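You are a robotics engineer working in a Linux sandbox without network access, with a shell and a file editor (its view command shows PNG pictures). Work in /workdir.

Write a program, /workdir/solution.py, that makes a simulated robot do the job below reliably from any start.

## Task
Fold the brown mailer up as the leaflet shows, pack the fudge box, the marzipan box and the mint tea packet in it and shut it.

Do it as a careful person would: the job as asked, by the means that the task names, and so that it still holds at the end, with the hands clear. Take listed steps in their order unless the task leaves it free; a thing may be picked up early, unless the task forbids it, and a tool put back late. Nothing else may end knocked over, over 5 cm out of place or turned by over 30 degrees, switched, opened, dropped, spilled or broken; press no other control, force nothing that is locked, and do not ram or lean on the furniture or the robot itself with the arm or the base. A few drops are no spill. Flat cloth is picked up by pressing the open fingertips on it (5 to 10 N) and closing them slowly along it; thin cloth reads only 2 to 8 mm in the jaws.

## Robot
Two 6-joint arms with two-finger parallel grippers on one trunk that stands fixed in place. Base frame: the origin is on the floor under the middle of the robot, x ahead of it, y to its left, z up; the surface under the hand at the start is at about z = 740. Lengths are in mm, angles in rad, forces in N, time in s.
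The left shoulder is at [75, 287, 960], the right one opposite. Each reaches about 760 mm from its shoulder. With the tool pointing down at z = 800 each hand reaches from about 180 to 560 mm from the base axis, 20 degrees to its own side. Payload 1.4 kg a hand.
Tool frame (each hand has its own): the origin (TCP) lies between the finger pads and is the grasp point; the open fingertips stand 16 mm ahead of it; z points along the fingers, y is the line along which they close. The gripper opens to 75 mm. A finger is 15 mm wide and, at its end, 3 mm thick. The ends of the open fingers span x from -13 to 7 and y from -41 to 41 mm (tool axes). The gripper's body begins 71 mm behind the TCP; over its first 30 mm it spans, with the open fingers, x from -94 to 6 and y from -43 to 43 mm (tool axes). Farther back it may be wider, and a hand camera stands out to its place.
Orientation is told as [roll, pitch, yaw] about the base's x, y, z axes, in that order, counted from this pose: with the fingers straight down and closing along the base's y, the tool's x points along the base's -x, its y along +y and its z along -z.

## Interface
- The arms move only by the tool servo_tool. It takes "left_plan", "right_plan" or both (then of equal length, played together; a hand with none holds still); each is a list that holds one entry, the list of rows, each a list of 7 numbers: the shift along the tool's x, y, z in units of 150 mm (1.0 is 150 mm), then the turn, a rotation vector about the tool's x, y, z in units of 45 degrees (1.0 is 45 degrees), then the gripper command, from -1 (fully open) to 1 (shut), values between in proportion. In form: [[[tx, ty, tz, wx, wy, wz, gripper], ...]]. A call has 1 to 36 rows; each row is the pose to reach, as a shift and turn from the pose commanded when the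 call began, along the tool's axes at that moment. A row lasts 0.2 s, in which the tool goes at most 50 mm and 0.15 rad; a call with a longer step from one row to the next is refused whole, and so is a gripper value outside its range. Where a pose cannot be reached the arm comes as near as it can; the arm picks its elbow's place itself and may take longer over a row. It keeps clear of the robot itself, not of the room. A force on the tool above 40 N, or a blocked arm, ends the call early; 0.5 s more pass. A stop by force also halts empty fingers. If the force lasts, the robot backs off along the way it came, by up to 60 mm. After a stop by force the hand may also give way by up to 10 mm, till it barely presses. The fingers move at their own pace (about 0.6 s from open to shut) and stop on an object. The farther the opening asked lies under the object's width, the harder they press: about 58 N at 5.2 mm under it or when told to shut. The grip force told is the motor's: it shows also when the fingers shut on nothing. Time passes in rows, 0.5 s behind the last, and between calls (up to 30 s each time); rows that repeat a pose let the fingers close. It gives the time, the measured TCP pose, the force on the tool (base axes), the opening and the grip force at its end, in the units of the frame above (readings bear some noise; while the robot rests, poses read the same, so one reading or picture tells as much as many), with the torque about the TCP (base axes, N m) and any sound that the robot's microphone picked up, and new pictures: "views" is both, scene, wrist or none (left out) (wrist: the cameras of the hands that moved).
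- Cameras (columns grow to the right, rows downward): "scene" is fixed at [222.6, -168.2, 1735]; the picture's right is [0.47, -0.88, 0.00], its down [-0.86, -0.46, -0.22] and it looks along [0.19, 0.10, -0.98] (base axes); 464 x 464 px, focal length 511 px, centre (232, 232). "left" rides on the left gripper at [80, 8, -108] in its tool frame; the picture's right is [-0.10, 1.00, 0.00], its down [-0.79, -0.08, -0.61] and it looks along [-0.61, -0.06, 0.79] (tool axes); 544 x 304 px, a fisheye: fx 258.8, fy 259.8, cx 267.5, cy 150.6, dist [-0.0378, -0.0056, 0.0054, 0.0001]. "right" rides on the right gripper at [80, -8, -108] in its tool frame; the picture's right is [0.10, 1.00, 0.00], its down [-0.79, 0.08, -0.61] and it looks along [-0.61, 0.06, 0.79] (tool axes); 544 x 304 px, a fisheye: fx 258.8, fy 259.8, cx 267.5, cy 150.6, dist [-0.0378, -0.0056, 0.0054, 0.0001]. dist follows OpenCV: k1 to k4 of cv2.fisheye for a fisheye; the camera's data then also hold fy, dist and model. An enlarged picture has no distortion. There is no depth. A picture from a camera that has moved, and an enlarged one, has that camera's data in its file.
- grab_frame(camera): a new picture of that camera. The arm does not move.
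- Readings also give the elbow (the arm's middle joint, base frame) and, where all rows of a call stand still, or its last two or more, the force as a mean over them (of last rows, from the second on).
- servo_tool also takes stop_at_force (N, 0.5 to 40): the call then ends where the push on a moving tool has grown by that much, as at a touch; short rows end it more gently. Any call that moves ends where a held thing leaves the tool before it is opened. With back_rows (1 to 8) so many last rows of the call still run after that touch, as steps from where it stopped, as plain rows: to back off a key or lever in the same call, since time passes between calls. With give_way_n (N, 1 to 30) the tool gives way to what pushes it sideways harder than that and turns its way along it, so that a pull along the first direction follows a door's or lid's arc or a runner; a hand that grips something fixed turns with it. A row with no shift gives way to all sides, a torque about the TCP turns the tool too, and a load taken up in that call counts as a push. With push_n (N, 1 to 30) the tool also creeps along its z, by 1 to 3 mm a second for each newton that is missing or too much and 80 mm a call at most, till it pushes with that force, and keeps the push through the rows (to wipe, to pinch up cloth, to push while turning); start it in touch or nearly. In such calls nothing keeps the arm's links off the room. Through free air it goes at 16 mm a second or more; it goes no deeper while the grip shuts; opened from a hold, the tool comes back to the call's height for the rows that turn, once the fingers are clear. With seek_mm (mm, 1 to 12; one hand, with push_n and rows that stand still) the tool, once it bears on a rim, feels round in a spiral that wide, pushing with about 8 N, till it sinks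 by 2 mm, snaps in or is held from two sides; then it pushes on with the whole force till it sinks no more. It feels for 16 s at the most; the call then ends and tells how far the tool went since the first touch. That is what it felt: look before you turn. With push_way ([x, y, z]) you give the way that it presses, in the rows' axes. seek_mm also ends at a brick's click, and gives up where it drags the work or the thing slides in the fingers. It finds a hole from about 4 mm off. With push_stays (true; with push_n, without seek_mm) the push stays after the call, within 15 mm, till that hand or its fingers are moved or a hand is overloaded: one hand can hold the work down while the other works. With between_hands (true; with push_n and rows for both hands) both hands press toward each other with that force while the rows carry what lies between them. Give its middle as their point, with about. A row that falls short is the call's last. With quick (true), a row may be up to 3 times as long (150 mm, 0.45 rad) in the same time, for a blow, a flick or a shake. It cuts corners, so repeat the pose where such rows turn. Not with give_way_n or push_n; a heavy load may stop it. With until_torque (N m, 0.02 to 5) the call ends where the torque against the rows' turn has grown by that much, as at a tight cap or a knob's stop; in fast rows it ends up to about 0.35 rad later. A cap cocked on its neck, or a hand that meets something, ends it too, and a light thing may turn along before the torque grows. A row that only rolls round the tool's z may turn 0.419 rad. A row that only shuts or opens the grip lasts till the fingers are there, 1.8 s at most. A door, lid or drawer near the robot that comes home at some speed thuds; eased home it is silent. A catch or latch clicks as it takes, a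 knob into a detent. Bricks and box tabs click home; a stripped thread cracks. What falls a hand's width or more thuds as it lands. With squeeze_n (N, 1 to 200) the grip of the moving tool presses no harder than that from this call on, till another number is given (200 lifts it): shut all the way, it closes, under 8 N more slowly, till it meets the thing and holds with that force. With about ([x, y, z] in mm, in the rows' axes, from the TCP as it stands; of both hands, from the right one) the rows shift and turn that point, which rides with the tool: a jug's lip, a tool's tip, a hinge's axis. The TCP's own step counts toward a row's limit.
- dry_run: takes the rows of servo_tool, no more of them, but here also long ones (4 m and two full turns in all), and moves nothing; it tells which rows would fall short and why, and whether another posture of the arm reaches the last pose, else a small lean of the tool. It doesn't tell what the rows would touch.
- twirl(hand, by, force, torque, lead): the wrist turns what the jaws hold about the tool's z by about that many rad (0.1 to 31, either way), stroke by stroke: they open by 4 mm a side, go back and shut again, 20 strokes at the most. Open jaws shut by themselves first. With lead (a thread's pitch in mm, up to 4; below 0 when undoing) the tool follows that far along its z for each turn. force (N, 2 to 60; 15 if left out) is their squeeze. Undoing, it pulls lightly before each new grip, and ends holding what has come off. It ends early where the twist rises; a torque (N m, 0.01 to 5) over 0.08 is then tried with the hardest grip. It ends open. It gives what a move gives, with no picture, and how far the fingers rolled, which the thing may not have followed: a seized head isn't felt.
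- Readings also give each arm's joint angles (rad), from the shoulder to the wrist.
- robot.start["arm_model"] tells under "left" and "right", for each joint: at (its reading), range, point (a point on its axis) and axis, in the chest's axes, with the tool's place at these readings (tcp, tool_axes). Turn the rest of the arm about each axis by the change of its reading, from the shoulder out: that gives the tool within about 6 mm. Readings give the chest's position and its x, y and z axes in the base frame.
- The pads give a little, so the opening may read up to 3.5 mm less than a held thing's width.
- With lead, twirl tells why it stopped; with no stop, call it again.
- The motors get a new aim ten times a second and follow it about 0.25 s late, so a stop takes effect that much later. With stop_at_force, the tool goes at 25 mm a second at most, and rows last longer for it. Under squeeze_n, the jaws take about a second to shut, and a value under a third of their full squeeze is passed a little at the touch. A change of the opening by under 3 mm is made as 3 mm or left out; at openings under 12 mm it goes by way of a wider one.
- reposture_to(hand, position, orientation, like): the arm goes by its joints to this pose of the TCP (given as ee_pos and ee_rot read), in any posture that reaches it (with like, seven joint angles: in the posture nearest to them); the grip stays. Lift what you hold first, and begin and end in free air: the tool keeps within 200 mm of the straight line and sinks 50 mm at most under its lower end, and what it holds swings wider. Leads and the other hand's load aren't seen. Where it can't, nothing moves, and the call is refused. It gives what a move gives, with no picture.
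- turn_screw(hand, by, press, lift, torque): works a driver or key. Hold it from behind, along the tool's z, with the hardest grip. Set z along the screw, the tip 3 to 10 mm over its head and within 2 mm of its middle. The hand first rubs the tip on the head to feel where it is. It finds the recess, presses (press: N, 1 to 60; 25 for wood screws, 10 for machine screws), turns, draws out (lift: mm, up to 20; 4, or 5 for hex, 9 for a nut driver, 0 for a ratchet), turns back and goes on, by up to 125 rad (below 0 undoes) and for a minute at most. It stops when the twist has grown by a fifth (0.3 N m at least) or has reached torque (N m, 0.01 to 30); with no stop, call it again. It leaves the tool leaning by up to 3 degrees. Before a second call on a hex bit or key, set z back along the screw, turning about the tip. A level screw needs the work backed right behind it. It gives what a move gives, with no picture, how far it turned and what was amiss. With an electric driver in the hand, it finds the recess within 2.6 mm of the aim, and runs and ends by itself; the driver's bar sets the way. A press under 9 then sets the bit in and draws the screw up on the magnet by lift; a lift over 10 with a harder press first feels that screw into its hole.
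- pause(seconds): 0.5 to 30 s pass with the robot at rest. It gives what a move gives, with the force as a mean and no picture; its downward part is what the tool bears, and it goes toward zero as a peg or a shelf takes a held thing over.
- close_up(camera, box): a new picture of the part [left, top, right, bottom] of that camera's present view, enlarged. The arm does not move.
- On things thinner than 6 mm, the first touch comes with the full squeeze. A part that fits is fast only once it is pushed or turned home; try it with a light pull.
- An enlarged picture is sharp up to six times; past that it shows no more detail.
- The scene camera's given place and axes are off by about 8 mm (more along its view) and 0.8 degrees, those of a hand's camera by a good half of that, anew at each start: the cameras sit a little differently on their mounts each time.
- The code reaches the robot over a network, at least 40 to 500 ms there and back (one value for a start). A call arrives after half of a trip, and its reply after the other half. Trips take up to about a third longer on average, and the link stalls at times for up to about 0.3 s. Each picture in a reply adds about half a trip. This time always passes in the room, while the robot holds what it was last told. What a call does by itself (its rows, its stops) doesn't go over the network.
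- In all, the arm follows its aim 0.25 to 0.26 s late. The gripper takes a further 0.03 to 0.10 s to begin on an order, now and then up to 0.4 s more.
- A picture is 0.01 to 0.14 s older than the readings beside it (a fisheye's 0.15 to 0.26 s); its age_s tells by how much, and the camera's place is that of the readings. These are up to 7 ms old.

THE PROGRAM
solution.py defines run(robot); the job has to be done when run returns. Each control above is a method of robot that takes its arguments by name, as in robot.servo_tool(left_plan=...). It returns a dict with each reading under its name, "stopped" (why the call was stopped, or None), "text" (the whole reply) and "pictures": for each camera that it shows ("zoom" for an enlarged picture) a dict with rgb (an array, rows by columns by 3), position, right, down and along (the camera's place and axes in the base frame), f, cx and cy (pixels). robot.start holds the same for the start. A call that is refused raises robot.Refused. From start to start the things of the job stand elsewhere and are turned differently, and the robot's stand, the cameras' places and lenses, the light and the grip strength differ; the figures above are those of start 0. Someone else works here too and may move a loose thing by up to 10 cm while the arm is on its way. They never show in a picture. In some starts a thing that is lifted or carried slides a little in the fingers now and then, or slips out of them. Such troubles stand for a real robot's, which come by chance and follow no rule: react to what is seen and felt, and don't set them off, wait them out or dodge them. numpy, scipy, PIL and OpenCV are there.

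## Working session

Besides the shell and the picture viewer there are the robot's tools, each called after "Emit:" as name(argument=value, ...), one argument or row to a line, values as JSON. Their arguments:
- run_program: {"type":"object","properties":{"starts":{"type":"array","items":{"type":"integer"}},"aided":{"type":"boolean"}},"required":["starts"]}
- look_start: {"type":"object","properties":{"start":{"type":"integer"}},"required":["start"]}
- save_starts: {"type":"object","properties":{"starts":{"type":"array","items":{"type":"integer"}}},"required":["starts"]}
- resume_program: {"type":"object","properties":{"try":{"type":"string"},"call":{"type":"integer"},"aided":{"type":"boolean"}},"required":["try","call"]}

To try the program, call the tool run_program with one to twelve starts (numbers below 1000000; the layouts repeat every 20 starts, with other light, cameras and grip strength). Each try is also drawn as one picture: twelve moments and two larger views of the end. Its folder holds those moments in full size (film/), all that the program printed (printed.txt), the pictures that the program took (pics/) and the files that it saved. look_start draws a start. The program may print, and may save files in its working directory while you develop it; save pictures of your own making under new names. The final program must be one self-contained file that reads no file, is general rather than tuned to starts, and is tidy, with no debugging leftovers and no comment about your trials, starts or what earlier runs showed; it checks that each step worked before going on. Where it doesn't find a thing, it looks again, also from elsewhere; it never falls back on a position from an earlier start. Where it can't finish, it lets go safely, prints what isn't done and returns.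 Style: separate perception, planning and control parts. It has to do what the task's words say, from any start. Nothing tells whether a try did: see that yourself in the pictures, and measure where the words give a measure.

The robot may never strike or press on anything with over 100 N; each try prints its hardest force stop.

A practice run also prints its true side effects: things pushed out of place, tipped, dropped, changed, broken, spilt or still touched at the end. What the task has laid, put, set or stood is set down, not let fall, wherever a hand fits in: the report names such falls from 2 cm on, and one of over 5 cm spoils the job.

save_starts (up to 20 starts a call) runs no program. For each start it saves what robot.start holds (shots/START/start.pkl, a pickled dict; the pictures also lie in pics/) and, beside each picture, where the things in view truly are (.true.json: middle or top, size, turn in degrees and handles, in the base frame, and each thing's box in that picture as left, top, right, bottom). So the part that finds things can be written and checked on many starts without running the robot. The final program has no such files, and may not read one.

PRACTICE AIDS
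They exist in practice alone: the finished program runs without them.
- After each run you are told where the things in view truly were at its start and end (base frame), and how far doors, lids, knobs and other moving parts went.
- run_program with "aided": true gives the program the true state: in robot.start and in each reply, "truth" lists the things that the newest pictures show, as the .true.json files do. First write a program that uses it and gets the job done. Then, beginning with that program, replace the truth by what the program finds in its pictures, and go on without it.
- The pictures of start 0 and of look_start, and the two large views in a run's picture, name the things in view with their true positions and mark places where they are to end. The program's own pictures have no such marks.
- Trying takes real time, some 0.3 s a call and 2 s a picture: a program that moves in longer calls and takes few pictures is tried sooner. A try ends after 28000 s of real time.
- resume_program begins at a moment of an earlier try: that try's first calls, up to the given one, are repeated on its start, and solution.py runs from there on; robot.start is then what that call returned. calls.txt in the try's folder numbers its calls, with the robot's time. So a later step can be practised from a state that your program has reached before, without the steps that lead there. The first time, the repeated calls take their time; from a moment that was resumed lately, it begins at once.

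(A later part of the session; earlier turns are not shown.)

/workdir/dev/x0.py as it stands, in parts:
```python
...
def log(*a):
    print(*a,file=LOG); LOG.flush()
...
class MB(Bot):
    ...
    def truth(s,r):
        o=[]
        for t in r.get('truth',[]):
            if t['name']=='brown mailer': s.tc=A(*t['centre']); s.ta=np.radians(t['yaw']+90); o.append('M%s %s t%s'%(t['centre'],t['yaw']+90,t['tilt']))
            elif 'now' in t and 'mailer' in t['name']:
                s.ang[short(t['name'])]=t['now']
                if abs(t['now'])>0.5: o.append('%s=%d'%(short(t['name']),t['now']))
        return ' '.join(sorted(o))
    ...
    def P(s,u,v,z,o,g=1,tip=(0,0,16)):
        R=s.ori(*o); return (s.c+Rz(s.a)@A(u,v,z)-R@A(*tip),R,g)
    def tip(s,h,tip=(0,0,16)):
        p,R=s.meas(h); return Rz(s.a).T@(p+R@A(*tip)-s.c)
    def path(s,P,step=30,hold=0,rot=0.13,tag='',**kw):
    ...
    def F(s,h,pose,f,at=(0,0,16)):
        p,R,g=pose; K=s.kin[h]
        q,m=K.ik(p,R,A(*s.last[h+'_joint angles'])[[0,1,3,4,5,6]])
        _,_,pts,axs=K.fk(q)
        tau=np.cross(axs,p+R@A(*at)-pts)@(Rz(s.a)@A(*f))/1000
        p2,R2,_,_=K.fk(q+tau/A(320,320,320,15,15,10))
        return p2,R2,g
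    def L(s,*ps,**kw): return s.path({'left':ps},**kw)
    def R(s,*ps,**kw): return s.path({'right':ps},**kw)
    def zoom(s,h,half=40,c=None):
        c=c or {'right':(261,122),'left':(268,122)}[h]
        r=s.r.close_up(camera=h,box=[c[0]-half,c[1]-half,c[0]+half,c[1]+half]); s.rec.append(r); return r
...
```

```bash
cd /workdir; ls; cat dev/x0.py; cat dev/e1.py; cat mk.sh; cat lg
```

```text
dev
lg
mk.sh
pics
runs
shots
solution.py
start0
tmp
import numpy as np, pickle, os, time
from scipy.spatial.transform import Rotation as Rot
R0=np.diag([-1.,1,-1])
def rpy2R(r): return Rot.from_euler('xyz',r).as_matrix()@R0
def R2rpy(R): return Rot.from_matrix(R@R0).as_euler('xyz')
LOG=open('log.txt','w')
def log(*a):
    print(*a,file=LOG); LOG.flush()
np.set_printoptions(precision=1,suppress=True,linewidth=200)
class Bot:
    def __init__(s,robot):
        s.r=robot; s.last=robot.start; s.cmd={}; s.g={}; s.rec=[]
        for h in('left','right'):
            s.cmd[h]=s.meas(h); s.g[h]=-1
    def meas(s,h): return np.array(s.last[h+'_ee_pos'],float),rpy2R(s.last[h+'_ee_rot'])
    def rows(s,h,poses):
        p0,Q=s.cmd[h]
        return [list(map(float,np.r_[Q.T@(p-p0)/150,Rot.from_matrix(Q.T@R).as_rotvec()/(np.pi/4),g])) for p,R,g in poses]
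    def move(s,tg,step=30,hold=0,**kw):
        n=1
        for h,(p,R,g) in tg.items():
            p0,Q=s.cmd[h]
            n=max(n,int(np.ceil(np.linalg.norm(p-p0)/step)),int(np.ceil(Rot.from_matrix(Q.T@R).magnitude()/0.13)))
        P={}
        for h,(p,R,g) in tg.items():
            p0,Q=s.cmd[h]; w=Rot.from_matrix(Q.T@R).as_rotvec()
            P[h]=[(p0+(p-p0)*t,Q@Rot.from_rotvec(w*t).as_matrix(),g) for t in list(np.arange(1,n+1)/n)+[1]*hold]
        t0=time.time()
        r=s.r.servo_tool(**{h+'_plan':[s.rows(h,P[h])] for h in P},**kw)
        for h in P: s.cmd[h]=P[h][-1][:2]; s.g[h]=P[h][-1][2]
        s.last=r; s.rec.append({k:v for k,v in r.items()})
        for h in P:
            p,R=s.meas(h)
            log(h,n,'cmd',s.cmd[h][0],'err',p-s.cmd[h][0],np.degrees(Rot.from_matrix(R@s.cmd[h][1].T).as_rotvec()),'F',r[h+'_wrist_force'],'w',r[h+'_width'],r['stopped'],'t',r['clock'],round(time.time()-t0,2))
        return r
A=lambda *a:np.array(a,float)
def Rz(a): return Rot.from_rotvec([0,0,a]).as_matrix()
SH={'brown mailer ':'','left ':'L','right ':'R','front ':'f','back ':'b','outer wall':'out','inner wall':'in','wall top':'top','wall':'W','lid wing':'wing'}
def short(n):
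    for a,b in SH.items(): n=n.replace(a,b)
    return n
class MB(Bot):
    def __init__(s,robot,c=None,a=None):
        Bot.__init__(s,robot); s.ang={}; s.kin={h:Kin(robot.start,h) for h in ('left','right')}
        s.truth(robot.start)
        if c is None: s.c=A(*s.tc[:2],740); s.a=s.ta
        else: s.c=A(*c,740); s.a=np.radians(a)
    def truth(s,r):
        o=[]
        for t in r.get('truth',[]):
            if t['name']=='brown mailer': s.tc=A(*t['centre']); s.ta=np.radians(t['yaw']+90); o.append('M%s %s t%s'%(t['centre'],t['yaw']+90,t['tilt']))
            elif 'now' in t and 'mailer' in t['name']:
                s.ang[short(t['name'])]=t['now']
                if abs(t['now'])>0.5: o.append('%s=%d'%(short(t['name']),t['now']))
        return ' '.join(sorted(o))
    def ori(s,yaw,lu=0,lv=0):
        return Rz(s.a)@Rot.from_rotvec(np.radians([-lv,lu,0])).as_matrix()@Rz(np.radians(yaw))@R0
    def P(s,u,v,z,o,g=1,tip=(0,0,16)):
        R=s.ori(*o); return (s.c+Rz(s.a)@A(u,v,z)-R@A(*tip),R,g)
    def tip(s,h,tip=(0,0,16)):
        p,R=s.meas(h); return Rz(s.a).T@(p+R@A(*tip)-s.c)
    def path(s,P,step=30,hold=0,rot=0.13,tag='',**kw):
        K=max(len(v) for v in P.values()); out={h:[] for h in P}; cur={h:s.cmd[h] for h in P}
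        for k in range(K):
            tg={h:P[h][min(k,len(P[h])-1)] for h in P}; n=1
            for h,(p,R,g) in tg.items():
                n=max(n,int(np.ceil(np.linalg.norm(p-cur[h][0])/step)),int(np.ceil(Rot.from_matrix(cur[h][1].T@R).magnitude()/rot)))
            for h,(p,R,g) in tg.items():
                p0,Q=cur[h]; w=Rot.from_matrix(Q.T@R).as_rotvec()
                out[h]+=[(p0+(p-p0)*t,Q@Rot.from_rotvec(w*t).as_matrix(),g) for t in np.arange(1,n+1)/n]; cur[h]=(p,R)
        for h in P: out[h]+=[out[h][-1]]*hold
        N=len(out[h]); views=kw.pop('views',None)
        for i in range(0,N,36):
            k2=dict(kw)
            if views and i+36>=N: k2['views']=views
            r=s.r.servo_tool(**{h+'_plan':[s.rows(h,out[h][i:i+36])] for h in P},**k2)
            s.last=r; s.rec.append(r)
            for h in P: s.cmd[h]=out[h][i:i+36][-1][:2]; s.g[h]=out[h][-1][2]
            r['cmd']=dict(s.cmd)
            if r['stopped']:
                for h in P: s.cmd[h]=s.meas(h)
                break
        t='#%d %s '%(len(s.rec),tag)
        for h in P:
            p,R=s.meas(h); Q=Rz(s.a).T
            t+='%s tip%s e%s r%.1f F%s w%.0f '%(h[0].upper(),s.tip(h),Q@(p-s.cmd[h][0]),np.degrees(Rot.from_matrix(R@s.cmd[h][1].T).magnitude()),(Q@r[h+'_wrist_force']).round(0),r[h+'_width'])
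        ex={k:v for k,v in r.items() if not any(k.endswith(e) for e in ('stopped','text','clock','_pos','_rot','_force','_torque','_width','angles','_elbow','z of','position','axes','truth','pictures','cmd','mean force'))}
        log(t,r['stopped'] or '',s.truth(r) if views else '',ex or '')
        if any('short' in str(v) for v in ex.values()): raise RuntimeError('short')
        return r
    def F(s,h,pose,f,at=(0,0,16)):
        p,R,g=pose; K=s.kin[h]
        q,m=K.ik(p,R,A(*s.last[h+'_joint angles'])[[0,1,3,4,5,6]])
        _,_,pts,axs=K.fk(q)
        tau=np.cross(axs,p+R@A(*at)-pts)@(Rz(s.a)@A(*f))/1000
        p2,R2,_,_=K.fk(q+tau/A(320,320,320,15,15,10))
        return p2,R2,g
    def L(s,*ps,**kw): return s.path({'left':ps},**kw)
    def R(s,*ps,**kw): return s.path({'right':ps},**kw)
    def zoom(s,h,half=40,c=None):
        c=c or {'right':(261,122),'left':(268,122)}[h]
        r=s.r.close_up(camera=h,box=[c[0]-half,c[1]-half,c[0]+half,c[1]+half]); s.rec.append(r); return r
class Kin:
    def __init__(s,start,h):
        m=start['arm_model'][h]; idx=[0,1,3,4,5,6]; o=A(*start['chest position'])
        s.q0=A(*m['at'])[idx]; s.lim=A(*m['range'])[idx]; s.pt=A(*m['point'])[idx]+o
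        s.ax=A(*m['axis'])[idx]; s.ax/=np.linalg.norm(s.ax,axis=1)[:,None]
        s.p=A(*m['tcp'])+o; s.R=Rot.from_matrix(A(*m['tool_axes']).T).as_matrix()
    def fk(s,q):
        R=np.eye(3); t=np.zeros(3); pts=[]; axs=[]
        for i in range(6):
            pts.append(R@s.pt[i]+t); axs.append(R@s.ax[i])
            Q=cv2.Rodrigues(s.ax[i]*(q[i]-s.q0[i]))[0]
            t=t+R@(s.pt[i]-Q@s.pt[i]); R=R@Q
        return R@s.p+t,R@s.R,np.array(pts),np.array(axs)
    def ik(s,p,R,q=None):
        q=(s.q0 if q is None else q).copy()
        for it in range(60):
            P,Q,pts,axs=s.fk(q)
            e=np.r_[(p-P)/200,cv2.Rodrigues(R@Q.T)[0].ravel()]
            if np.abs(e).max()<1e-4: break
            J=np.r_[np.cross(axs,P-pts).T/200,axs.T]
            d=np.linalg.solve(J.T@J+1e-4*np.eye(6),J.T@e)
            q+=d*min(1,0.4/np.abs(d).max())
        return q,np.minimum(q-s.lim[:,0],s.lim[:,1]-q).min() if np.abs(e).max()<1e-3 else -9
import cv2

def run(robot):
    import traceback
    B=[]
    try: main(robot,B)
    except Exception: log(traceback.format_exc()[-200:])
    pickle.dump((robot.start,[{k:({c:{a:v for a,v in p.items() if a!='rgb'} for c,p in v.items()} if k=='pictures' else v) for k,v in r.items()} for r in B[0].rec]),open('rec.pkl','wb'))
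def main(robot,B):
    b=MB(robot); P=b.P; B.append(b)
    oL=(-70,10,10); oR=(90,0,0)
    b.path({'left':[P(45,20,150,(-70,0,10)),P(45,20,20,oL)],'right':[P(-128,-30,200,oR),P(-128,-30,20,oR)]})
    b.L(P(45,20,-15,oL),step=5,hold=1)
    for lean,w,push in ((13,30,7),(8,30,8)):
        oR=(90,-lean,0); g=1-w/37.5; tip=(0,w/2,16)
        Q=lambda u,z,f=0,fz=0:b.F('right',P(u,-25,z,oR,g,tip),(f,0,fz),tip)
        r=b.R(Q(-123,20),Q(-123,10),Q(-123,-2),step=5,hold=1,tag=str((lean,w)))
        z0=b.tip('right',tip)[2]+0.12*(r['right_wrist_force'][2]-3); log(z0)
        b.R(Q(-123,z0,0,-5),Q(-121,z0,push+3,-5),step=6); zs=[b.tip('right',tip)]; log(zs)
        for z in (6,12,20):
            b.R(Q(-59-np.sqrt(62**2-z*z),z0+z,push),step=4); log(b.tip('right',tip)-zs[0],b.truth(b.zoom('right',45)))
        if b.ang['fW']>10: break
    for t in (30,45):
        t=np.radians(t); b.R(Q(-59-62*np.cos(t),z0+62*np.sin(t),push*np.cos(t)**2),step=8,hold=1,views='wrist')
    b.R(Q(-110,z0+44),Q(-135,z0+44),step=8,hold=1,views='wrist')
    b.R(Q(-135,z0+45),step=8,hold=20,views='wrist')
cat dev/x0.py dev/e1.py > solution.py
#!/bin/bash
d=$(ls -d /workdir/runs/${1}* | tail -1); cat $d/log.txt | sed 's/  */ /g; s/\[ /[/g; s/ \]/]/g; s/\. / /g; s/\.\]/]/g; s/\.0,/,/g' | paste -sd' ' | sed 's/#/\n#/g' | cut -c1-${2:-260}
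```

View /workdir/tmp/blank.png

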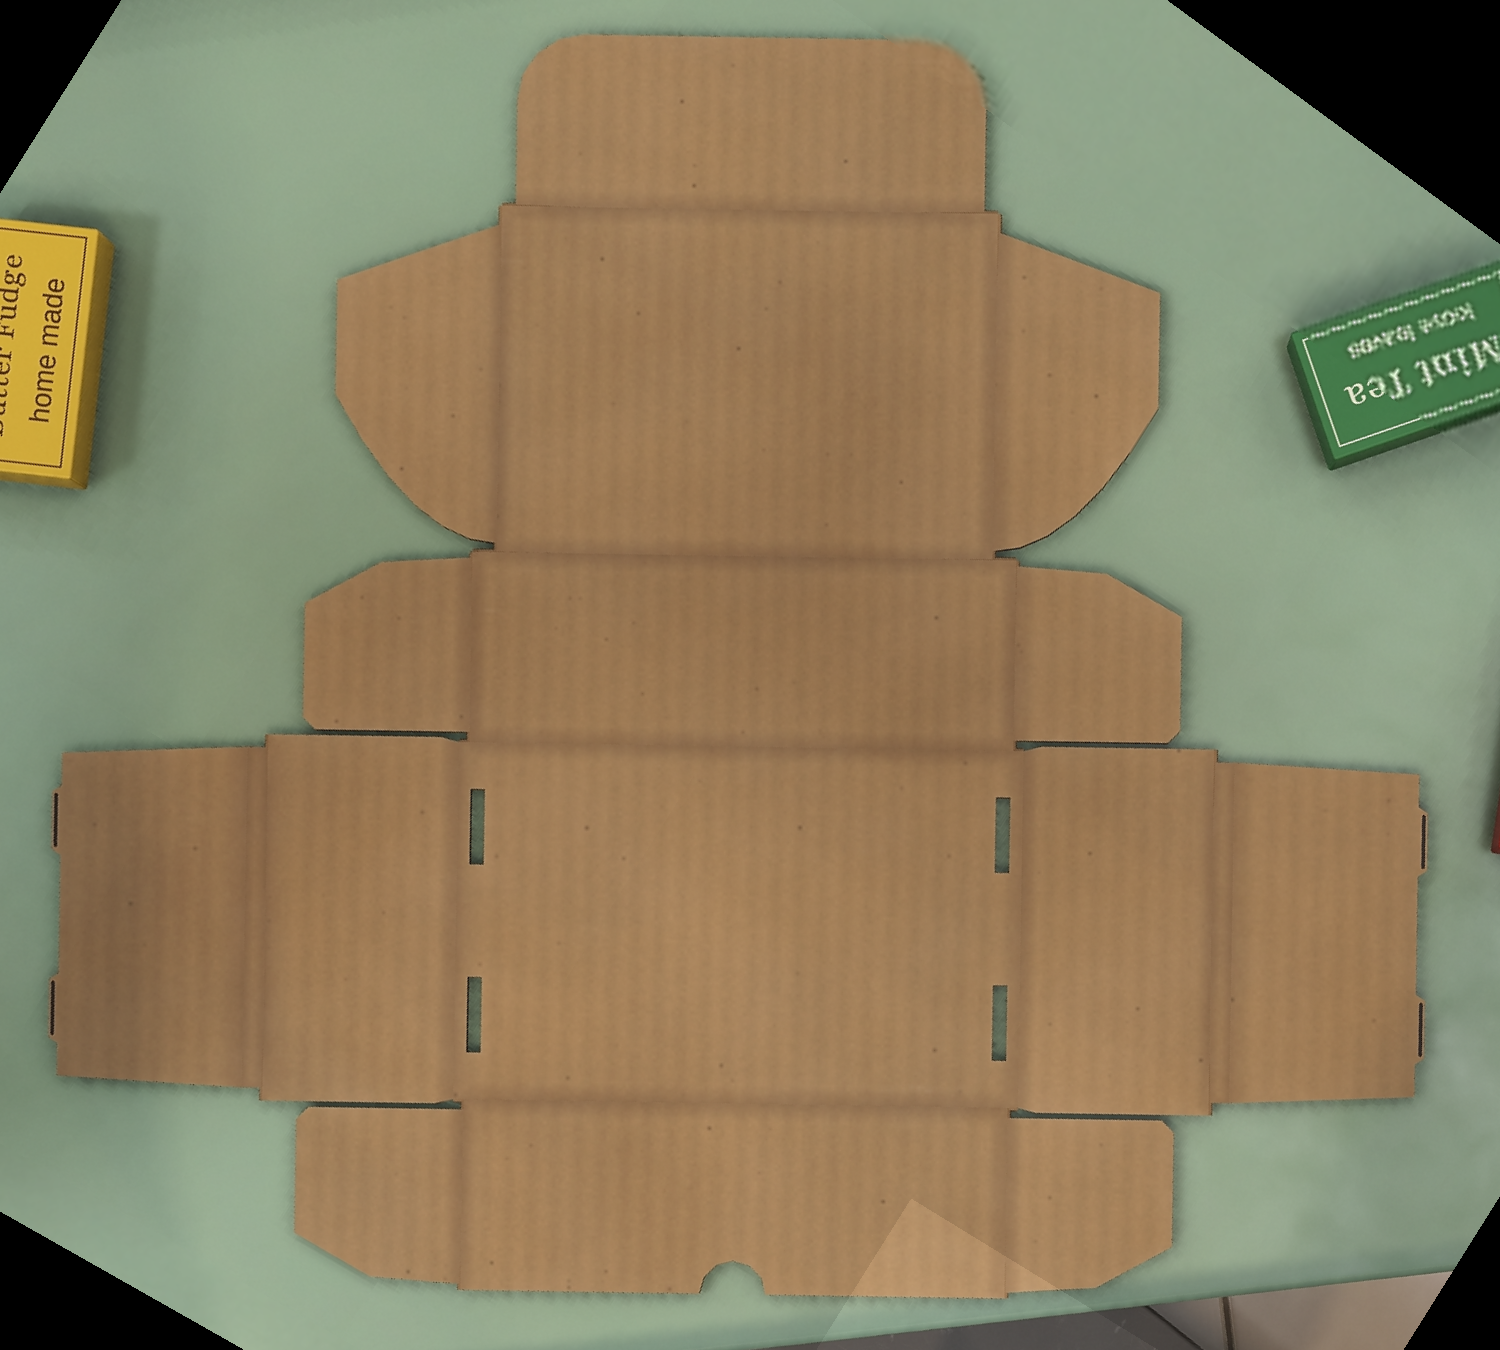

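```bash
cd /workdir; ls tmp pics runs; cat tmp/show.py; cat tmp/tab.py; python3 tmp/tab.py
```

```text
pics:

runs:
002_start5
003_start5
004_start5
005_start5
006_start5
007_start5
008_start5
009_start5
010_start5
011_start5
012_start5
013_start5
014_start5
015_start5
016_start5

tmp:
a.png
blank.png
fing.py
kp.py
log.txt
m0.png
m1.png
mont.py
rect.py
show.py
tab.py
tab2.py
import sys,glob,os
from PIL import Image,ImageDraw
run=sorted(glob.glob('/workdir/runs/*'))[-1] if sys.argv[1]=='-' else sorted(glob.glob('/workdir/runs/%s*'%sys.argv[1]))[-1]
cams=sys.argv[2].split(','); cols=int(sys.argv[3]); sc=float(sys.argv[4])
fs=[f for f in sorted(glob.glob(run+'/pics/*.png')) if any(f.endswith(c+'.png') for c in cams)]
if len(sys.argv)>5:
    sel=set()
    for a in sys.argv[5:]:
        if '-' in a: x,y=a.split('-'); sel|=set(range(int(x),int(y)+1))
        else: sel.add(int(a))
    fs=[f for f in fs if int(os.path.basename(f).split('_')[0]) in sel]
ims=[Image.open(f).convert('RGB') for f in fs]
ims=[i.resize((int(i.width*sc),int(i.height*sc)),Image.LANCZOS) for i in ims]
for i,f in zip(ims,fs): ImageDraw.Draw(i).text((3,3),os.path.basename(f)[:-4],fill=(255,255,0))
w=max(i.width for i in ims); rows=[ims[k:k+cols] for k in range(0,len(ims),cols)]
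M=Image.new('RGB',(max(sum(i.width for i in r) for r in rows),sum(max(i.height for i in r) for r in rows))); y=0
for r in rows:
    x=0
    for i in r: M.paste(i,(x,y)); x+=i.width
    y+=max(i.height for i in r)
M.save('/workdir/tmp/a.png'); print(M.size)
import json,glob,numpy as np,pickle
for s in range(20):
    T={}
    for f in glob.glob(f'shots/{s}/pics/*.true.json'):
        for t in json.load(open(f))['things']: T[t['name']]=t
    m=T.get('brown mailer'); st=pickle.load(open(f'shots/{s}/start.pkl','rb'))
    print(s,m['centre'],m['size'],m['yaw'],T.get('brown mailer inside',{}).get('size'),'chest',st['chest position'],'cam',st['pictures']['scene']['position'],st['pictures']['scene']['f'], st['left_ee_pos'],st['right_ee_pos'])
    for n in ['fudge box','marzipan box','mint tea packet']:
        if n in T: print('     ',n,T[n]['centre'],T[n]['size'],T[n]['yaw'])
    print('    others',[ (n,t.get('centre')) for n,t in T.items() if 'mailer' not in n and n not in ['fudge box','marzipan box','mint tea packet']])
0 [307.0, -45.0, 741.0] [186.0, 118.0, 3.0] -65.0 [142.0, 91.0] chest [0.1, -0.1, 959.9] cam [ 222.6 -168.2 1735. ] 510.8 [262.4, 74.5, 1015.8] [307.4, -249.0, 1021.0]
      fudge box [508.0, 228.0, 749.0] [82.0, 42.0, 18.0] -31.0
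      marzipan box [251.0, -256.0, 749.0] [78.0, 36.0, 18.0] -16.0
      mint tea packet [545.0, -277.0, 749.0] [74.0, 44.0, 18.0] 94.0
    others [('long slat', [361.0, -403.0, 770.0])]
1 [379.0, 29.0, 741.0] [186.0, 118.0, 3.0] -77.0 [142.0, 91.0] chest [0.2, -0.0, 960.0] cam [ 118.  -262.6 2052.2] 637.4 [304.5, 142.6, 982.7] [287.9, -169.1, 1017.1]
      fudge box [516.0, 246.0, 749.0] [82.0, 42.0, 18.0] -25.0
      marzipan box [363.0, -273.0, 749.0] [78.0, 36.0, 18.0] 38.0
      mint tea packet [530.0, -155.0, 749.0] [74.0, 44.0, 18.0] 134.0
    others []
2 [343.0, 41.0, 741.0] [186.0, 118.0, 3.0] -59.0 [142.0, 91.0] chest [0.1, 0.2, 959.9] cam [ 218.8  -71.6 1737.5] 492.1 [350.9, 181.7, 952.0] [318.1, -103.1, 952.6]
      fudge box [593.0, 267.0, 749.0] [82.0, 42.0, 18.0] -36.0
      marzipan box [282.0, -226.0, 749.0] [78.0, 36.0, 18.0] 26.0
      mint tea packet [597.0, -202.0, 749.0] [74.0, 44.0, 18.0] -40.0
    others []
3 [354.0, 169.0, 741.0] [186.0, 118.0, 3.0] -89.0 [142.0, 91.0] chest [-0.1, -0.0, 960.1] cam [ 207.5  -12.1 1698.4] 534.6 [297.8, 259.6, 951.5] [270.1, -51.7, 951.6]
      fudge box [527.0, 356.0, 749.0] [82.0, 42.0, 18.0] -118.0
      marzipan box [283.0, -158.0, 749.0] [78.0, 36.0, 18.0] 78.0
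      mint tea packet [540.0, -65.0, 749.0] [74.0, 44.0, 18.0] 156.0
    others []
4 [273.0, -35.0, 741.0] [186.0, 118.0, 3.0] -98.0 [142.0, 91.0] chest [0.1, -0.1, 960.0] cam [ 187.5 -291.  1695.5] 440.1 [327.0, 79.6, 951.7] [324.3, -226.5, 1004.9]
      fudge box [462.0, 206.0, 749.0] [82.0, 42.0, 18.0] -149.0
      marzipan box [268.0, -323.0, 749.0] [78.0, 36.0, 18.0] 18.0
      mint tea packet [535.0, -264.0, 749.0] [74.0, 44.0, 18.0] -9.0
    others []
5 [386.0, 24.0, 741.0] [186.0, 118.0, 3.0] -97.0 [142.0, 91.0] chest [0.0, 0.1, 960.2] cam [ 316.7  -61.8 1738.6] 433.9 [267.7, 447.0, 970.8] [299.0, -148.7, 987.5]
      fudge box [598.0, 234.0, 749.0] [82.0, 42.0, 18.0] -13.0
      marzipan box [415.0, -254.0, 749.0] [78.0, 36.0, 18.0] -15.0
      mint tea packet [544.0, -218.0, 749.0] [74.0, 44.0, 18.0] 103.0
    others [('waste strainer', [361.0, 481.0, 765.0]), ('waste bowl', [361.0, 571.0, 780.0]), ('thumb screw', [451.0, 481.0, 779.0]), ('waste gasket', [451.0, 571.0, 765.0]), ('long slat', [461.0, -353.0, 770.0])]
6 [379.0, 117.0, 741.0] [186.0, 118.0, 3.0] -91.0 [142.0, 91.0] chest [-0.0, 0.3, 959.9] cam [ 126.6 -253.4 1989.3] 637.4 [349.4, 186.5, 951.7] [270.4, -45.5, 951.9]
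      fudge box [489.0, 316.0, 749.0] [82.0, 42.0, 18.0] -178.0
      marzipan box [330.0, -158.0, 749.0] [78.0, 36.0, 18.0] -39.0
      mint tea packet [574.0, -136.0, 749.0] [74.0, 44.0, 18.0] 32.0
    others []
7 [377.0, -80.0, 741.0] [186.0, 118.0, 3.0] -100.0 [142.0, 91.0] chest [0.2, 0.1, 960.0] cam [ 282.2 -235.2 1712. ] 576.4 [268.6, 48.8, 1003.6] [304.5, -252.1, 1012.8]
      fudge box [580.0, 123.0, 749.0] [82.0, 42.0, 18.0] 114.0
      marzipan box [288.0, -367.0, 749.0] [78.0, 36.0, 18.0] 175.0
      mint tea packet [508.0, -307.0, 749.0] [74.0, 44.0, 18.0] 89.0
    others [('long slat', [411.0, -453.0, 770.0])]
8 [378.0, 103.0, 741.0] [186.0, 118.0, 3.0] -75.0 [142.0, 91.0] chest [-0.0, -0.0, 959.9] cam [ 295.5  -75.8 1677.8] 494.8 [313.8, 242.5, 951.3] [271.7, -39.0, 951.6]
      fudge box [491.0, 356.0, 749.0] [82.0, 42.0, 18.0] -148.0
      marzipan box [360.0, -174.0, 749.0] [78.0, 36.0, 18.0] 133.0
      mint tea packet [566.0, -54.0, 749.0] [74.0, 44.0, 18.0] -12.0
    others []
9 [409.0, 113.0, 741.0] [186.0, 118.0, 3.0] -93.0 [142.0, 91.0] chest [0.0, -0.0, 960.0] cam [ 298.4  164.2 1711.3] 381.9 [306.0, 132.9, 990.3] [317.9, -105.3, 987.5]
      fudge box [565.0, 299.0, 749.0] [82.0, 42.0, 18.0] -146.0
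      marzipan box [415.0, -169.0, 749.0] [78.0, 36.0, 18.0] -38.0
      mint tea packet [585.0, -213.0, 749.0] [74.0, 44.0, 18.0] -86.0
    others []
10 [364.0, 125.0, 741.0] [186.0, 118.0, 3.0] -120.0 [142.0, 91.0] chest [0.1, 0.1, 959.9] cam [ 141.6 -153.2 1664.3] 479.8 [357.3, 172.0, 951.7] [325.7, -78.4, 952.2]
      fudge box [589.0, 270.0, 749.0] [82.0, 42.0, 18.0] -163.0
      marzipan box [470.0, -220.0, 749.0] [78.0, 36.0, 18.0] 108.0
      mint tea packet [611.0, -172.0, 749.0] [74.0, 44.0, 18.0] 5.0
    others []
11 [304.0, 7.0, 741.0] [186.0, 118.0, 3.0] -108.0 [142.0, 91.0] chest [-0.1, 0.1, 960.1] cam [ 201.6  -78.  1720.5] 386.8 [319.5, 100.8, 951.7] [357.4, -169.3, 952.1]
      fudge box [536.0, 249.0, 749.0] [82.0, 42.0, 18.0] 174.0
      marzipan box [294.0, -283.0, 749.0] [78.0, 36.0, 18.0] 28.0
      mint tea packet [545.0, -217.0, 749.0] [74.0, 44.0, 18.0] 127.0
    others []
12 [315.0, 97.0, 741.0] [186.0, 118.0, 3.0] -89.0 [142.0, 91.0] chest [0.1, -0.0, 959.9] cam [ 227.8 -211.3 1662.4] 414.4 [298.7, 150.5, 973.7] [325.3, -77.5, 952.3]
      fudge box [535.0, 305.0, 749.0] [82.0, 42.0, 18.0] -120.0
      marzipan box [308.0, -214.0, 749.0] [78.0, 36.0, 18.0] 102.0
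      mint tea packet [496.0, -128.0, 749.0] [74.0, 44.0, 18.0] -164.0
    others []
13 [328.0, 97.0, 741.0] [186.0, 118.0, 3.0] -97.0 [142.0, 91.0] chest [0.0, 0.0, 960.1] cam [ 254.4 -258.9 1647.9] 446.7 [308.0, 129.7, 989.1] [317.1, -109.5, 951.8]
      fudge box [485.0, 295.0, 749.0] [82.0, 42.0, 18.0] 16.0
      marzipan box [394.0, -239.0, 749.0] [78.0, 36.0, 18.0] -155.0
      mint tea packet [445.0, -132.0, 749.0] [74.0, 44.0, 18.0] 156.0
    others [('long slat', [361.0, -303.0, 770.0])]
14 [377.0, 0.0, 741.0] [186.0, 118.0, 3.0] -91.0 [142.0, 91.0] chest [0.0, -0.0, 959.9] cam [ 129.4  869.4 1659.9] 637.4 [327.8, 74.3, 951.9] [282.3, -178.4, 1010.5]
      fudge box [493.0, 189.0, 749.0] [82.0, 42.0, 18.0] -62.0
      marzipan box [529.0, -185.0, 749.0] [78.0, 36.0, 18.0] 147.0
      mint tea packet [635.0, -224.0, 749.0] [74.0, 44.0, 18.0] 154.0
    others []
15 [287.0, 115.0, 741.0] [186.0, 118.0, 3.0] -102.0 [142.0, 91.0] chest [-0.1, 0.1, 960.0] cam [ 194.3  -46.9 1710.7] 512.6 [298.0, 155.5, 982.7] [272.9, -35.6, 998.1]
      fudge box [471.0, 314.0, 749.0] [82.0, 42.0, 18.0] -77.0
      marzipan box [359.0, -109.0, 749.0] [78.0, 36.0, 18.0] -67.0
      mint tea packet [455.0, -166.0, 749.0] [74.0, 44.0, 18.0] -180.0
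    others []
16 [295.0, 8.0, 741.0] [186.0, 118.0, 3.0] -90.0 [142.0, 91.0] chest [-0.0, 0.1, 960.0] cam [  18.5 -293.4 2037.6] 637.4 [309.3, 126.8, 951.8] [356.2, -172.1, 951.8]
      fudge box [430.0, 204.0, 749.0] [82.0, 42.0, 18.0] -57.0
      marzipan box [438.0, -231.0, 749.0] [78.0, 36.0, 18.0] 13.0
      mint tea packet [538.0, -221.0, 749.0] [74.0, 44.0, 18.0] -44.0
    others []
17 [408.0, -32.0, 741.0] [186.0, 118.0, 3.0] -55.0 [142.0, 91.0] chest [-0.1, -0.1, 960.0] cam [ 240.8 -171.2 1845.7] 508.7 [317.6, 106.2, 951.7] [253.2, -467.3, 1014.5]
      fudge box [329.0, 350.0, 749.0] [82.0, 42.0, 18.0] 2.0
      marzipan box [629.0, -128.0, 749.0] [78.0, 36.0, 18.0] 79.0
      mint tea packet [623.0, -234.0, 749.0] [74.0, 44.0, 18.0] -176.0
    others [('short slat', [411.0, -343.0, 770.0]), ('long slat', [411.0, -383.0, 770.0])]
18 [300.0, 17.0, 741.0] [186.0, 118.0, 3.0] -105.0 [142.0, 91.0] chest [-0.1, -0.1, 959.9] cam [  -4.7 -189.4 1804.1] 586.2 [309.1, 126.4, 986.4] [328.2, -522.8, 951.3]
      fudge box [450.0, 346.0, 749.0] [82.0, 42.0, 18.0] 5.0
      marzipan box [438.0, -219.0, 749.0] [78.0, 36.0, 18.0] 7.0
      mint tea packet [623.0, -167.0, 749.0] [74.0, 44.0, 18.0] -157.0
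    others [('short slat', [411.0, -343.0, 770.0]), ('long slat', [411.0, -383.0, 770.0]), ('slat stand', [411.0, -363.0, 752.0])]
19 [313.0, 92.0, 741.0] [186.0, 118.0, 3.0] -63.0 [142.0, 91.0] chest [0.1, -0.1, 960.1] cam [  42.4  642.4 1432.1] 433.3 [301.8, 142.8, 979.8] [320.6, -95.4, 978.7]
      fudge box [516.0, 329.0, 749.0] [82.0, 42.0, 18.0] 91.0
      marzipan box [465.0, -176.0, 749.0] [78.0, 36.0, 18.0] 3.0
      mint tea packet [355.0, -215.0, 749.0] [74.0, 44.0, 18.0] -143.0
    others []
```

```bash
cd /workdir
cat > dev/e1.py <<'EOF'
def main(robot,B):
    b=MB(robot); P=b.P; B.append(b)
    oL=(-45,0,15); oR=(90,0,0)
    b.path({'left':[P(30,65,150,oL),P(30,65,20,oL)],'right':[P(-128,-50,200,oR),P(-128,-50,20,oR)]})
    b.L(P(30,65,-15,oL),step=5,hold=1)
    for lean,w,push in ((13,30,6),(8,30,7),(0,30,7)):
        oR=(90,-lean,0); g=1-w/37.5; tip=(0,w/2,16)
        Q=lambda u,z,f=0,fz=0:b.F('right',P(u,-50,z,oR,g,tip),(f,0,fz),tip)
        r=b.R(Q(-125,20),Q(-125,10),Q(-125,-2),step=5,hold=1,tag=str((lean,w)))
        z0=b.tip('right',tip)[2]+0.12*(r['right_wrist_force'][2]-3); log(z0)
        b.R(Q(-123,z0,0,-5),Q(-121,z0,push+3,-5),step=6); zs=[b.tip('right',tip)]; log(zs);b.zoom('right',45)
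        for z in (6,12,20):
            b.R(Q(-59-np.sqrt(62**2-z*z),z0+z,push),step=4); log(b.tip('right',tip)-zs[0],b.truth(b.zoom('right',45)))
        if b.ang['fW']>10: break
    for t in (30,45):
        t=np.radians(t); b.R(Q(-59-62*np.cos(t),z0+62*np.sin(t),push*np.cos(t)**2),step=8,hold=1,views='wrist')
    b.R(Q(-110,z0+44),Q(-135,z0+44),step=8,hold=1,views='wrist')
    b.R(Q(-135,z0+45),step=8,hold=20,views='wrist')
EOF
sh mk.sh
```

```text
(no output)
```

Emit:
run_program(
  starts=[5],
  aided=true,
)

```text
start 5: the program ran to its end; ended at 42 s after 33 calls; force stops 0; side effects: gift box is still touched; picture: runs/017_start5/film.png
truly, at the start (base frame, mm): brown mailer middle [386.0, 24.0, 741.0], turned -97.0 degrees; fudge box middle [598.0, 234.0, 749.0], turned -13.0 degrees; brown mailer inside top [390.0, 23.0, 743.0], turned -97.0 degrees; marzipan box middle [415.0, -254.0, 749.0], turned -15.0 degrees; mint tea packet middle [544.0, -218.0, 749.0], turned 103.0 degrees; waste strainer middle [361.0, 481.0, 765.0], turned -90.0 degrees; waste bowl middle [361.0, 571.0, 780.0], turned -90.0 degrees; brown mailer right inner wall middle [362.0, -169.0, 741.0], turned to 0.0 degrees (shut 90.0, open 0.0); brown mailer right front ear middle [283.0, -80.0, 741.0], turned to -0.0 degrees (shut 90.0, open 0.0); brown mailer right wall top middle [366.0, -135.0, 741.0], turned to 0.0 degrees (shut 90.0, open 0.0); brown mailer right outer wall middle [370.0, -100.0, 741.0], turned to -0.0 degrees (shut 90.0, open 0.0); thumb screw middle [451.0, 481.0, 779.0], turned -90.0 degrees; brown mailer right back ear middle [460.0, -103.0, 741.0], turned to 0.0 degrees (shut 90.0, open 0.0); waste gasket middle [451.0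, 571.0, 765.0], turned -90.0 degrees; brown mailer front wall middle [297.0, 35.0, 741.0], turned to 0.0 degrees (shut 90.0, open 0.0); long slat middle [461.0, -353.0, 770.0], turned -180.0 degrees
truly, at the end (base frame, mm): brown mailer middle [389.0, 22.0, 741.0], turned -96.0 degrees; fudge box middle [598.0, 234.0, 749.0], turned -13.0 degrees; brown mailer inside top [393.0, 22.0, 743.0], turned -96.0 degrees; marzipan box middle [415.0, -254.0, 749.0], turned -15.0 degrees; mint tea packet middle [544.0, -218.0, 749.0], turned 103.0 degrees; brown mailer left outer wall middle [401.0, 147.0, 741.0], turned to 0.0 degrees (shut 90.0, open 0.0); brown mailer left back ear middle [489.0, 129.0, 742.0], turned to 0.0 degrees (shut 90.0, open 0.0); brown mailer front wall middle [299.0, 31.0, 742.0], turned to 1.0 degrees (shut 90.0, open 0.0); brown mailer left wall top middle [405.0, 181.0, 742.0], turned to -0.0 degrees (shut 90.0, open 0.0); brown mailer back wall middle [480.0, 13.0, 742.0], turned to 0.0 degrees (shut 90.0, open 0.0); brown mailer right front ear middle [289.0, -85.0, 742.0], turned to 0.0 degrees (shut 90.0, open 0.0); brown mailer left inner wall middle [408.0, 215.0, 742.0], turned to -0.0 degrees (shut 90.0, open 0.0); brown mailer left front ear middle [312.0, 146.0, 742.0], turned to 0.0 degrees (shut 90.0, open 0.0); brown mailer left lid wing middle [579.0, 110.0, 742.0], turned to 0.0 degrees (shut 90.0, open 0.0); brown mailer right outer wall middle [377.0, -102.0, 742.0], turned to 0.0 degrees (shut 90.0, open 0.0); brown mailer lid middle [568.0, 5.0, 742.0], turned to -0.0 degrees (shut 90.0, open 0.0)
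truly, parts that move: brown mailer right inner wall turns from 90 (shut) to 0 (open) degrees: 0 at the start, 0 to 0 on the way, 0 at the end; brown mailer right front ear turns from 90 (shut) to 0 (open) degrees: -0 at the start, -0 to -0 on the way, 0 at the end; brown mailer right wall top turns from 90 (shut) to 0 (open) degrees: 0 at the start, 0 to 0 on the way, 0 at the end; brown mailer right outer wall turns from 90 (shut) to 0 (open) degrees: -0 at the start, -0 to -0 on the way, 0 at the end; brown mailer right back ear turns from 90 (shut) to 0 (open) degrees: 0 at the start, 0 to 0 on the way, 0 at the end; brown mailer front wall turns from 90 (shut) to 0 (open) degrees: 0 at the start, 0 to 3.3 on the way, 1 at the end; brown mailer left outer wall turns from 90 (shut) to 0 (open) degrees: -0 at the start, -0 to -0 on the way, 0 at the end; brown mailer left back ear turns from 90 (shut) to 0 (open) degrees: 0 at the start, 0 to 0 on the way, 0 at the end
```

```bash
cd /workdir; ./lg
```

```text
#1 L tip[29.3 66.8 22.8] e[-0.7 1.6 2.8] r1.0 F[-0 -1 2] w0 R tip[-130.3 -52.4 21.9] e[-2.1 -2.2 1.9] r0.8 F[-2 -1 2] w0  
#2 L tip[27.3 65.4 0.1] e[-2.5 0.4 15] r1.3 F[-0 2 27] w0  
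#3 (13, 30) R tip[-112.5 -51.6 4.6] e[-1.9 -1.6 3.2] r0.9 F[-1 -2 7] w30  1.8964016656097809 
#4 R tip[-103.7 -49.8 5.2] e[-19.3 -6.7 -3.8] r5.6 F[-7 -2 3] w30  [array([-118.3, -49.8, 1.8])] 
#6 R tip[-104 -49.9 9.6] e[-14.1 -4 -6] r4.0 F[-3 2 -5] w30  [-0.3 -0.1 4.4] M[387, 24, 741.0] -7.0 t0 fW=3 
#8 R tip[-93.7 -48.3 18.2] e[-5.4 -2.5 -3.6] r1.4 F[-0 1 -2] w30  [10.2 1.4 12.3] M[387, 24, 741.0] -7.0 t0 
#10 R tip[-88.3 -44.8 26.9] e[-2.3 0.8 -3] r0.8 F[-0 0 -4] w30  [15.7 5 20.8] M[387, 24, 741.0] -7.0 t0 
#12 (8, 30) R tip[-109.9 -52.6 3.7] e[0.1 -2.5 3.6] r0.6 F[-3 -2 7] w30  1.9452480344412322 
#13 R tip[-102.1 -50.5 4.6] e[-23.3 -9.3 -2.9] r6.5 F[-6 -1 2] w30  [array([-116.9, -50.5, 2.3])] 
#15 R tip[-102.3 -50.6 8.6] e[-16.5 -6 -5.5] r4.5 F[-2 3 -4] w30  [-0.2 -0.1 4] M[388, 23, 741.0] -6.0 t0 fW=3 
#17 R tip[-93.1 -47.9 16.6] e[-8.9 -3.4 -3.6] r2.2 F[-0 1 -3] w30  [9.1 2.5 11.4] M[388, 23, 741.0] -6.0 t0 
#19 R tip[-84.5 -43 25.5] e[-3 1.2 -2.8] r0.5 F[-1 1 -4] w30  [17.7 7.3 19.9] M[388, 23, 741.0] -6.0 t0 
#21 (0, 30) R tip[-110.6 -52.5 2.8] e[-0.6 -2.4 4.8] r0.7 F[-3 -4 12] w30  3.7849311467296216 
#22 R tip[-100.5 -50.2 3.7] e[-25.9 -10.7 -0.6] r6.8 F[-8 -4 4] w30  [array([-115.5, -50.2, 3.3])] 
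#24 R tip[-99.9 -50.3 7.1] e[-16 -6.5 -4.5] r4.3 F[-4 -1 -5] w30  [0.6 -0.3 3.4] M[389, 22, 741.0] -6.0 t0 fW=1 
#26 R tip[-86.4 -45.5 15] e[-4.3 -1.9 -2.7] r0.9 F[0 3 -3] w30  [14.2 4.4 10.4] M[389, 22, 741.0] -6.0 t0 fW=1 
#28 R tip[-82.6 -42.9 22.1] e[-2.7 0.6 -3.6] r0.6 F[0 1 -3] w30  [18 7.1 17.4] M[389, 22, 741.0] -6.0 t0 fW=1 
#30 R tip[-79.9 -45.9 33] e[0.4 -0.7 -2.9] r0.4 F[0 -0 -4] w30 M[389, 22, 741.0] -6.0 t0 fW=1  
#31 R tip[-76.2 -46.8 45.8] e[-0.1 -0.1 -2.5] r0.6 F[-0 0 -3] w30 M[389, 22, 741.0] -6.0 t0 fW=1  
#32 R tip[-119.6 -52.3 46.6] e[0.4 -2.2 -1.2] r0.8 F[3 6 -1] w30 M[389, 22, 741.0] -6.0 t0 fW=1  
#33 R tip[-119.5 -51.9 47.1] e[0.5 -1.7 -1.7] r0.8 F[2 2 -3] w30 M[389, 22, 741.0] -6.0 t0 fW=1 
```

```bash
cd /workdir; python3 tmp/show.py - zoom 4 0.6 5 7 9 14 16 18 23 25
```

```text
(326, 326)
```

View /workdir/tmp/a.png

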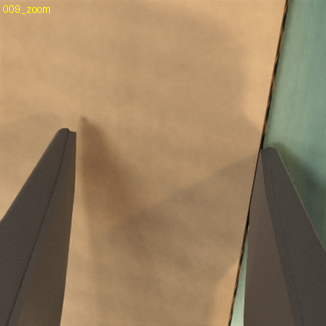

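```bash
cd /workdir; python3 tmp/show.py - zoom 4 0.7
```

```text
(1520, 1140)
```

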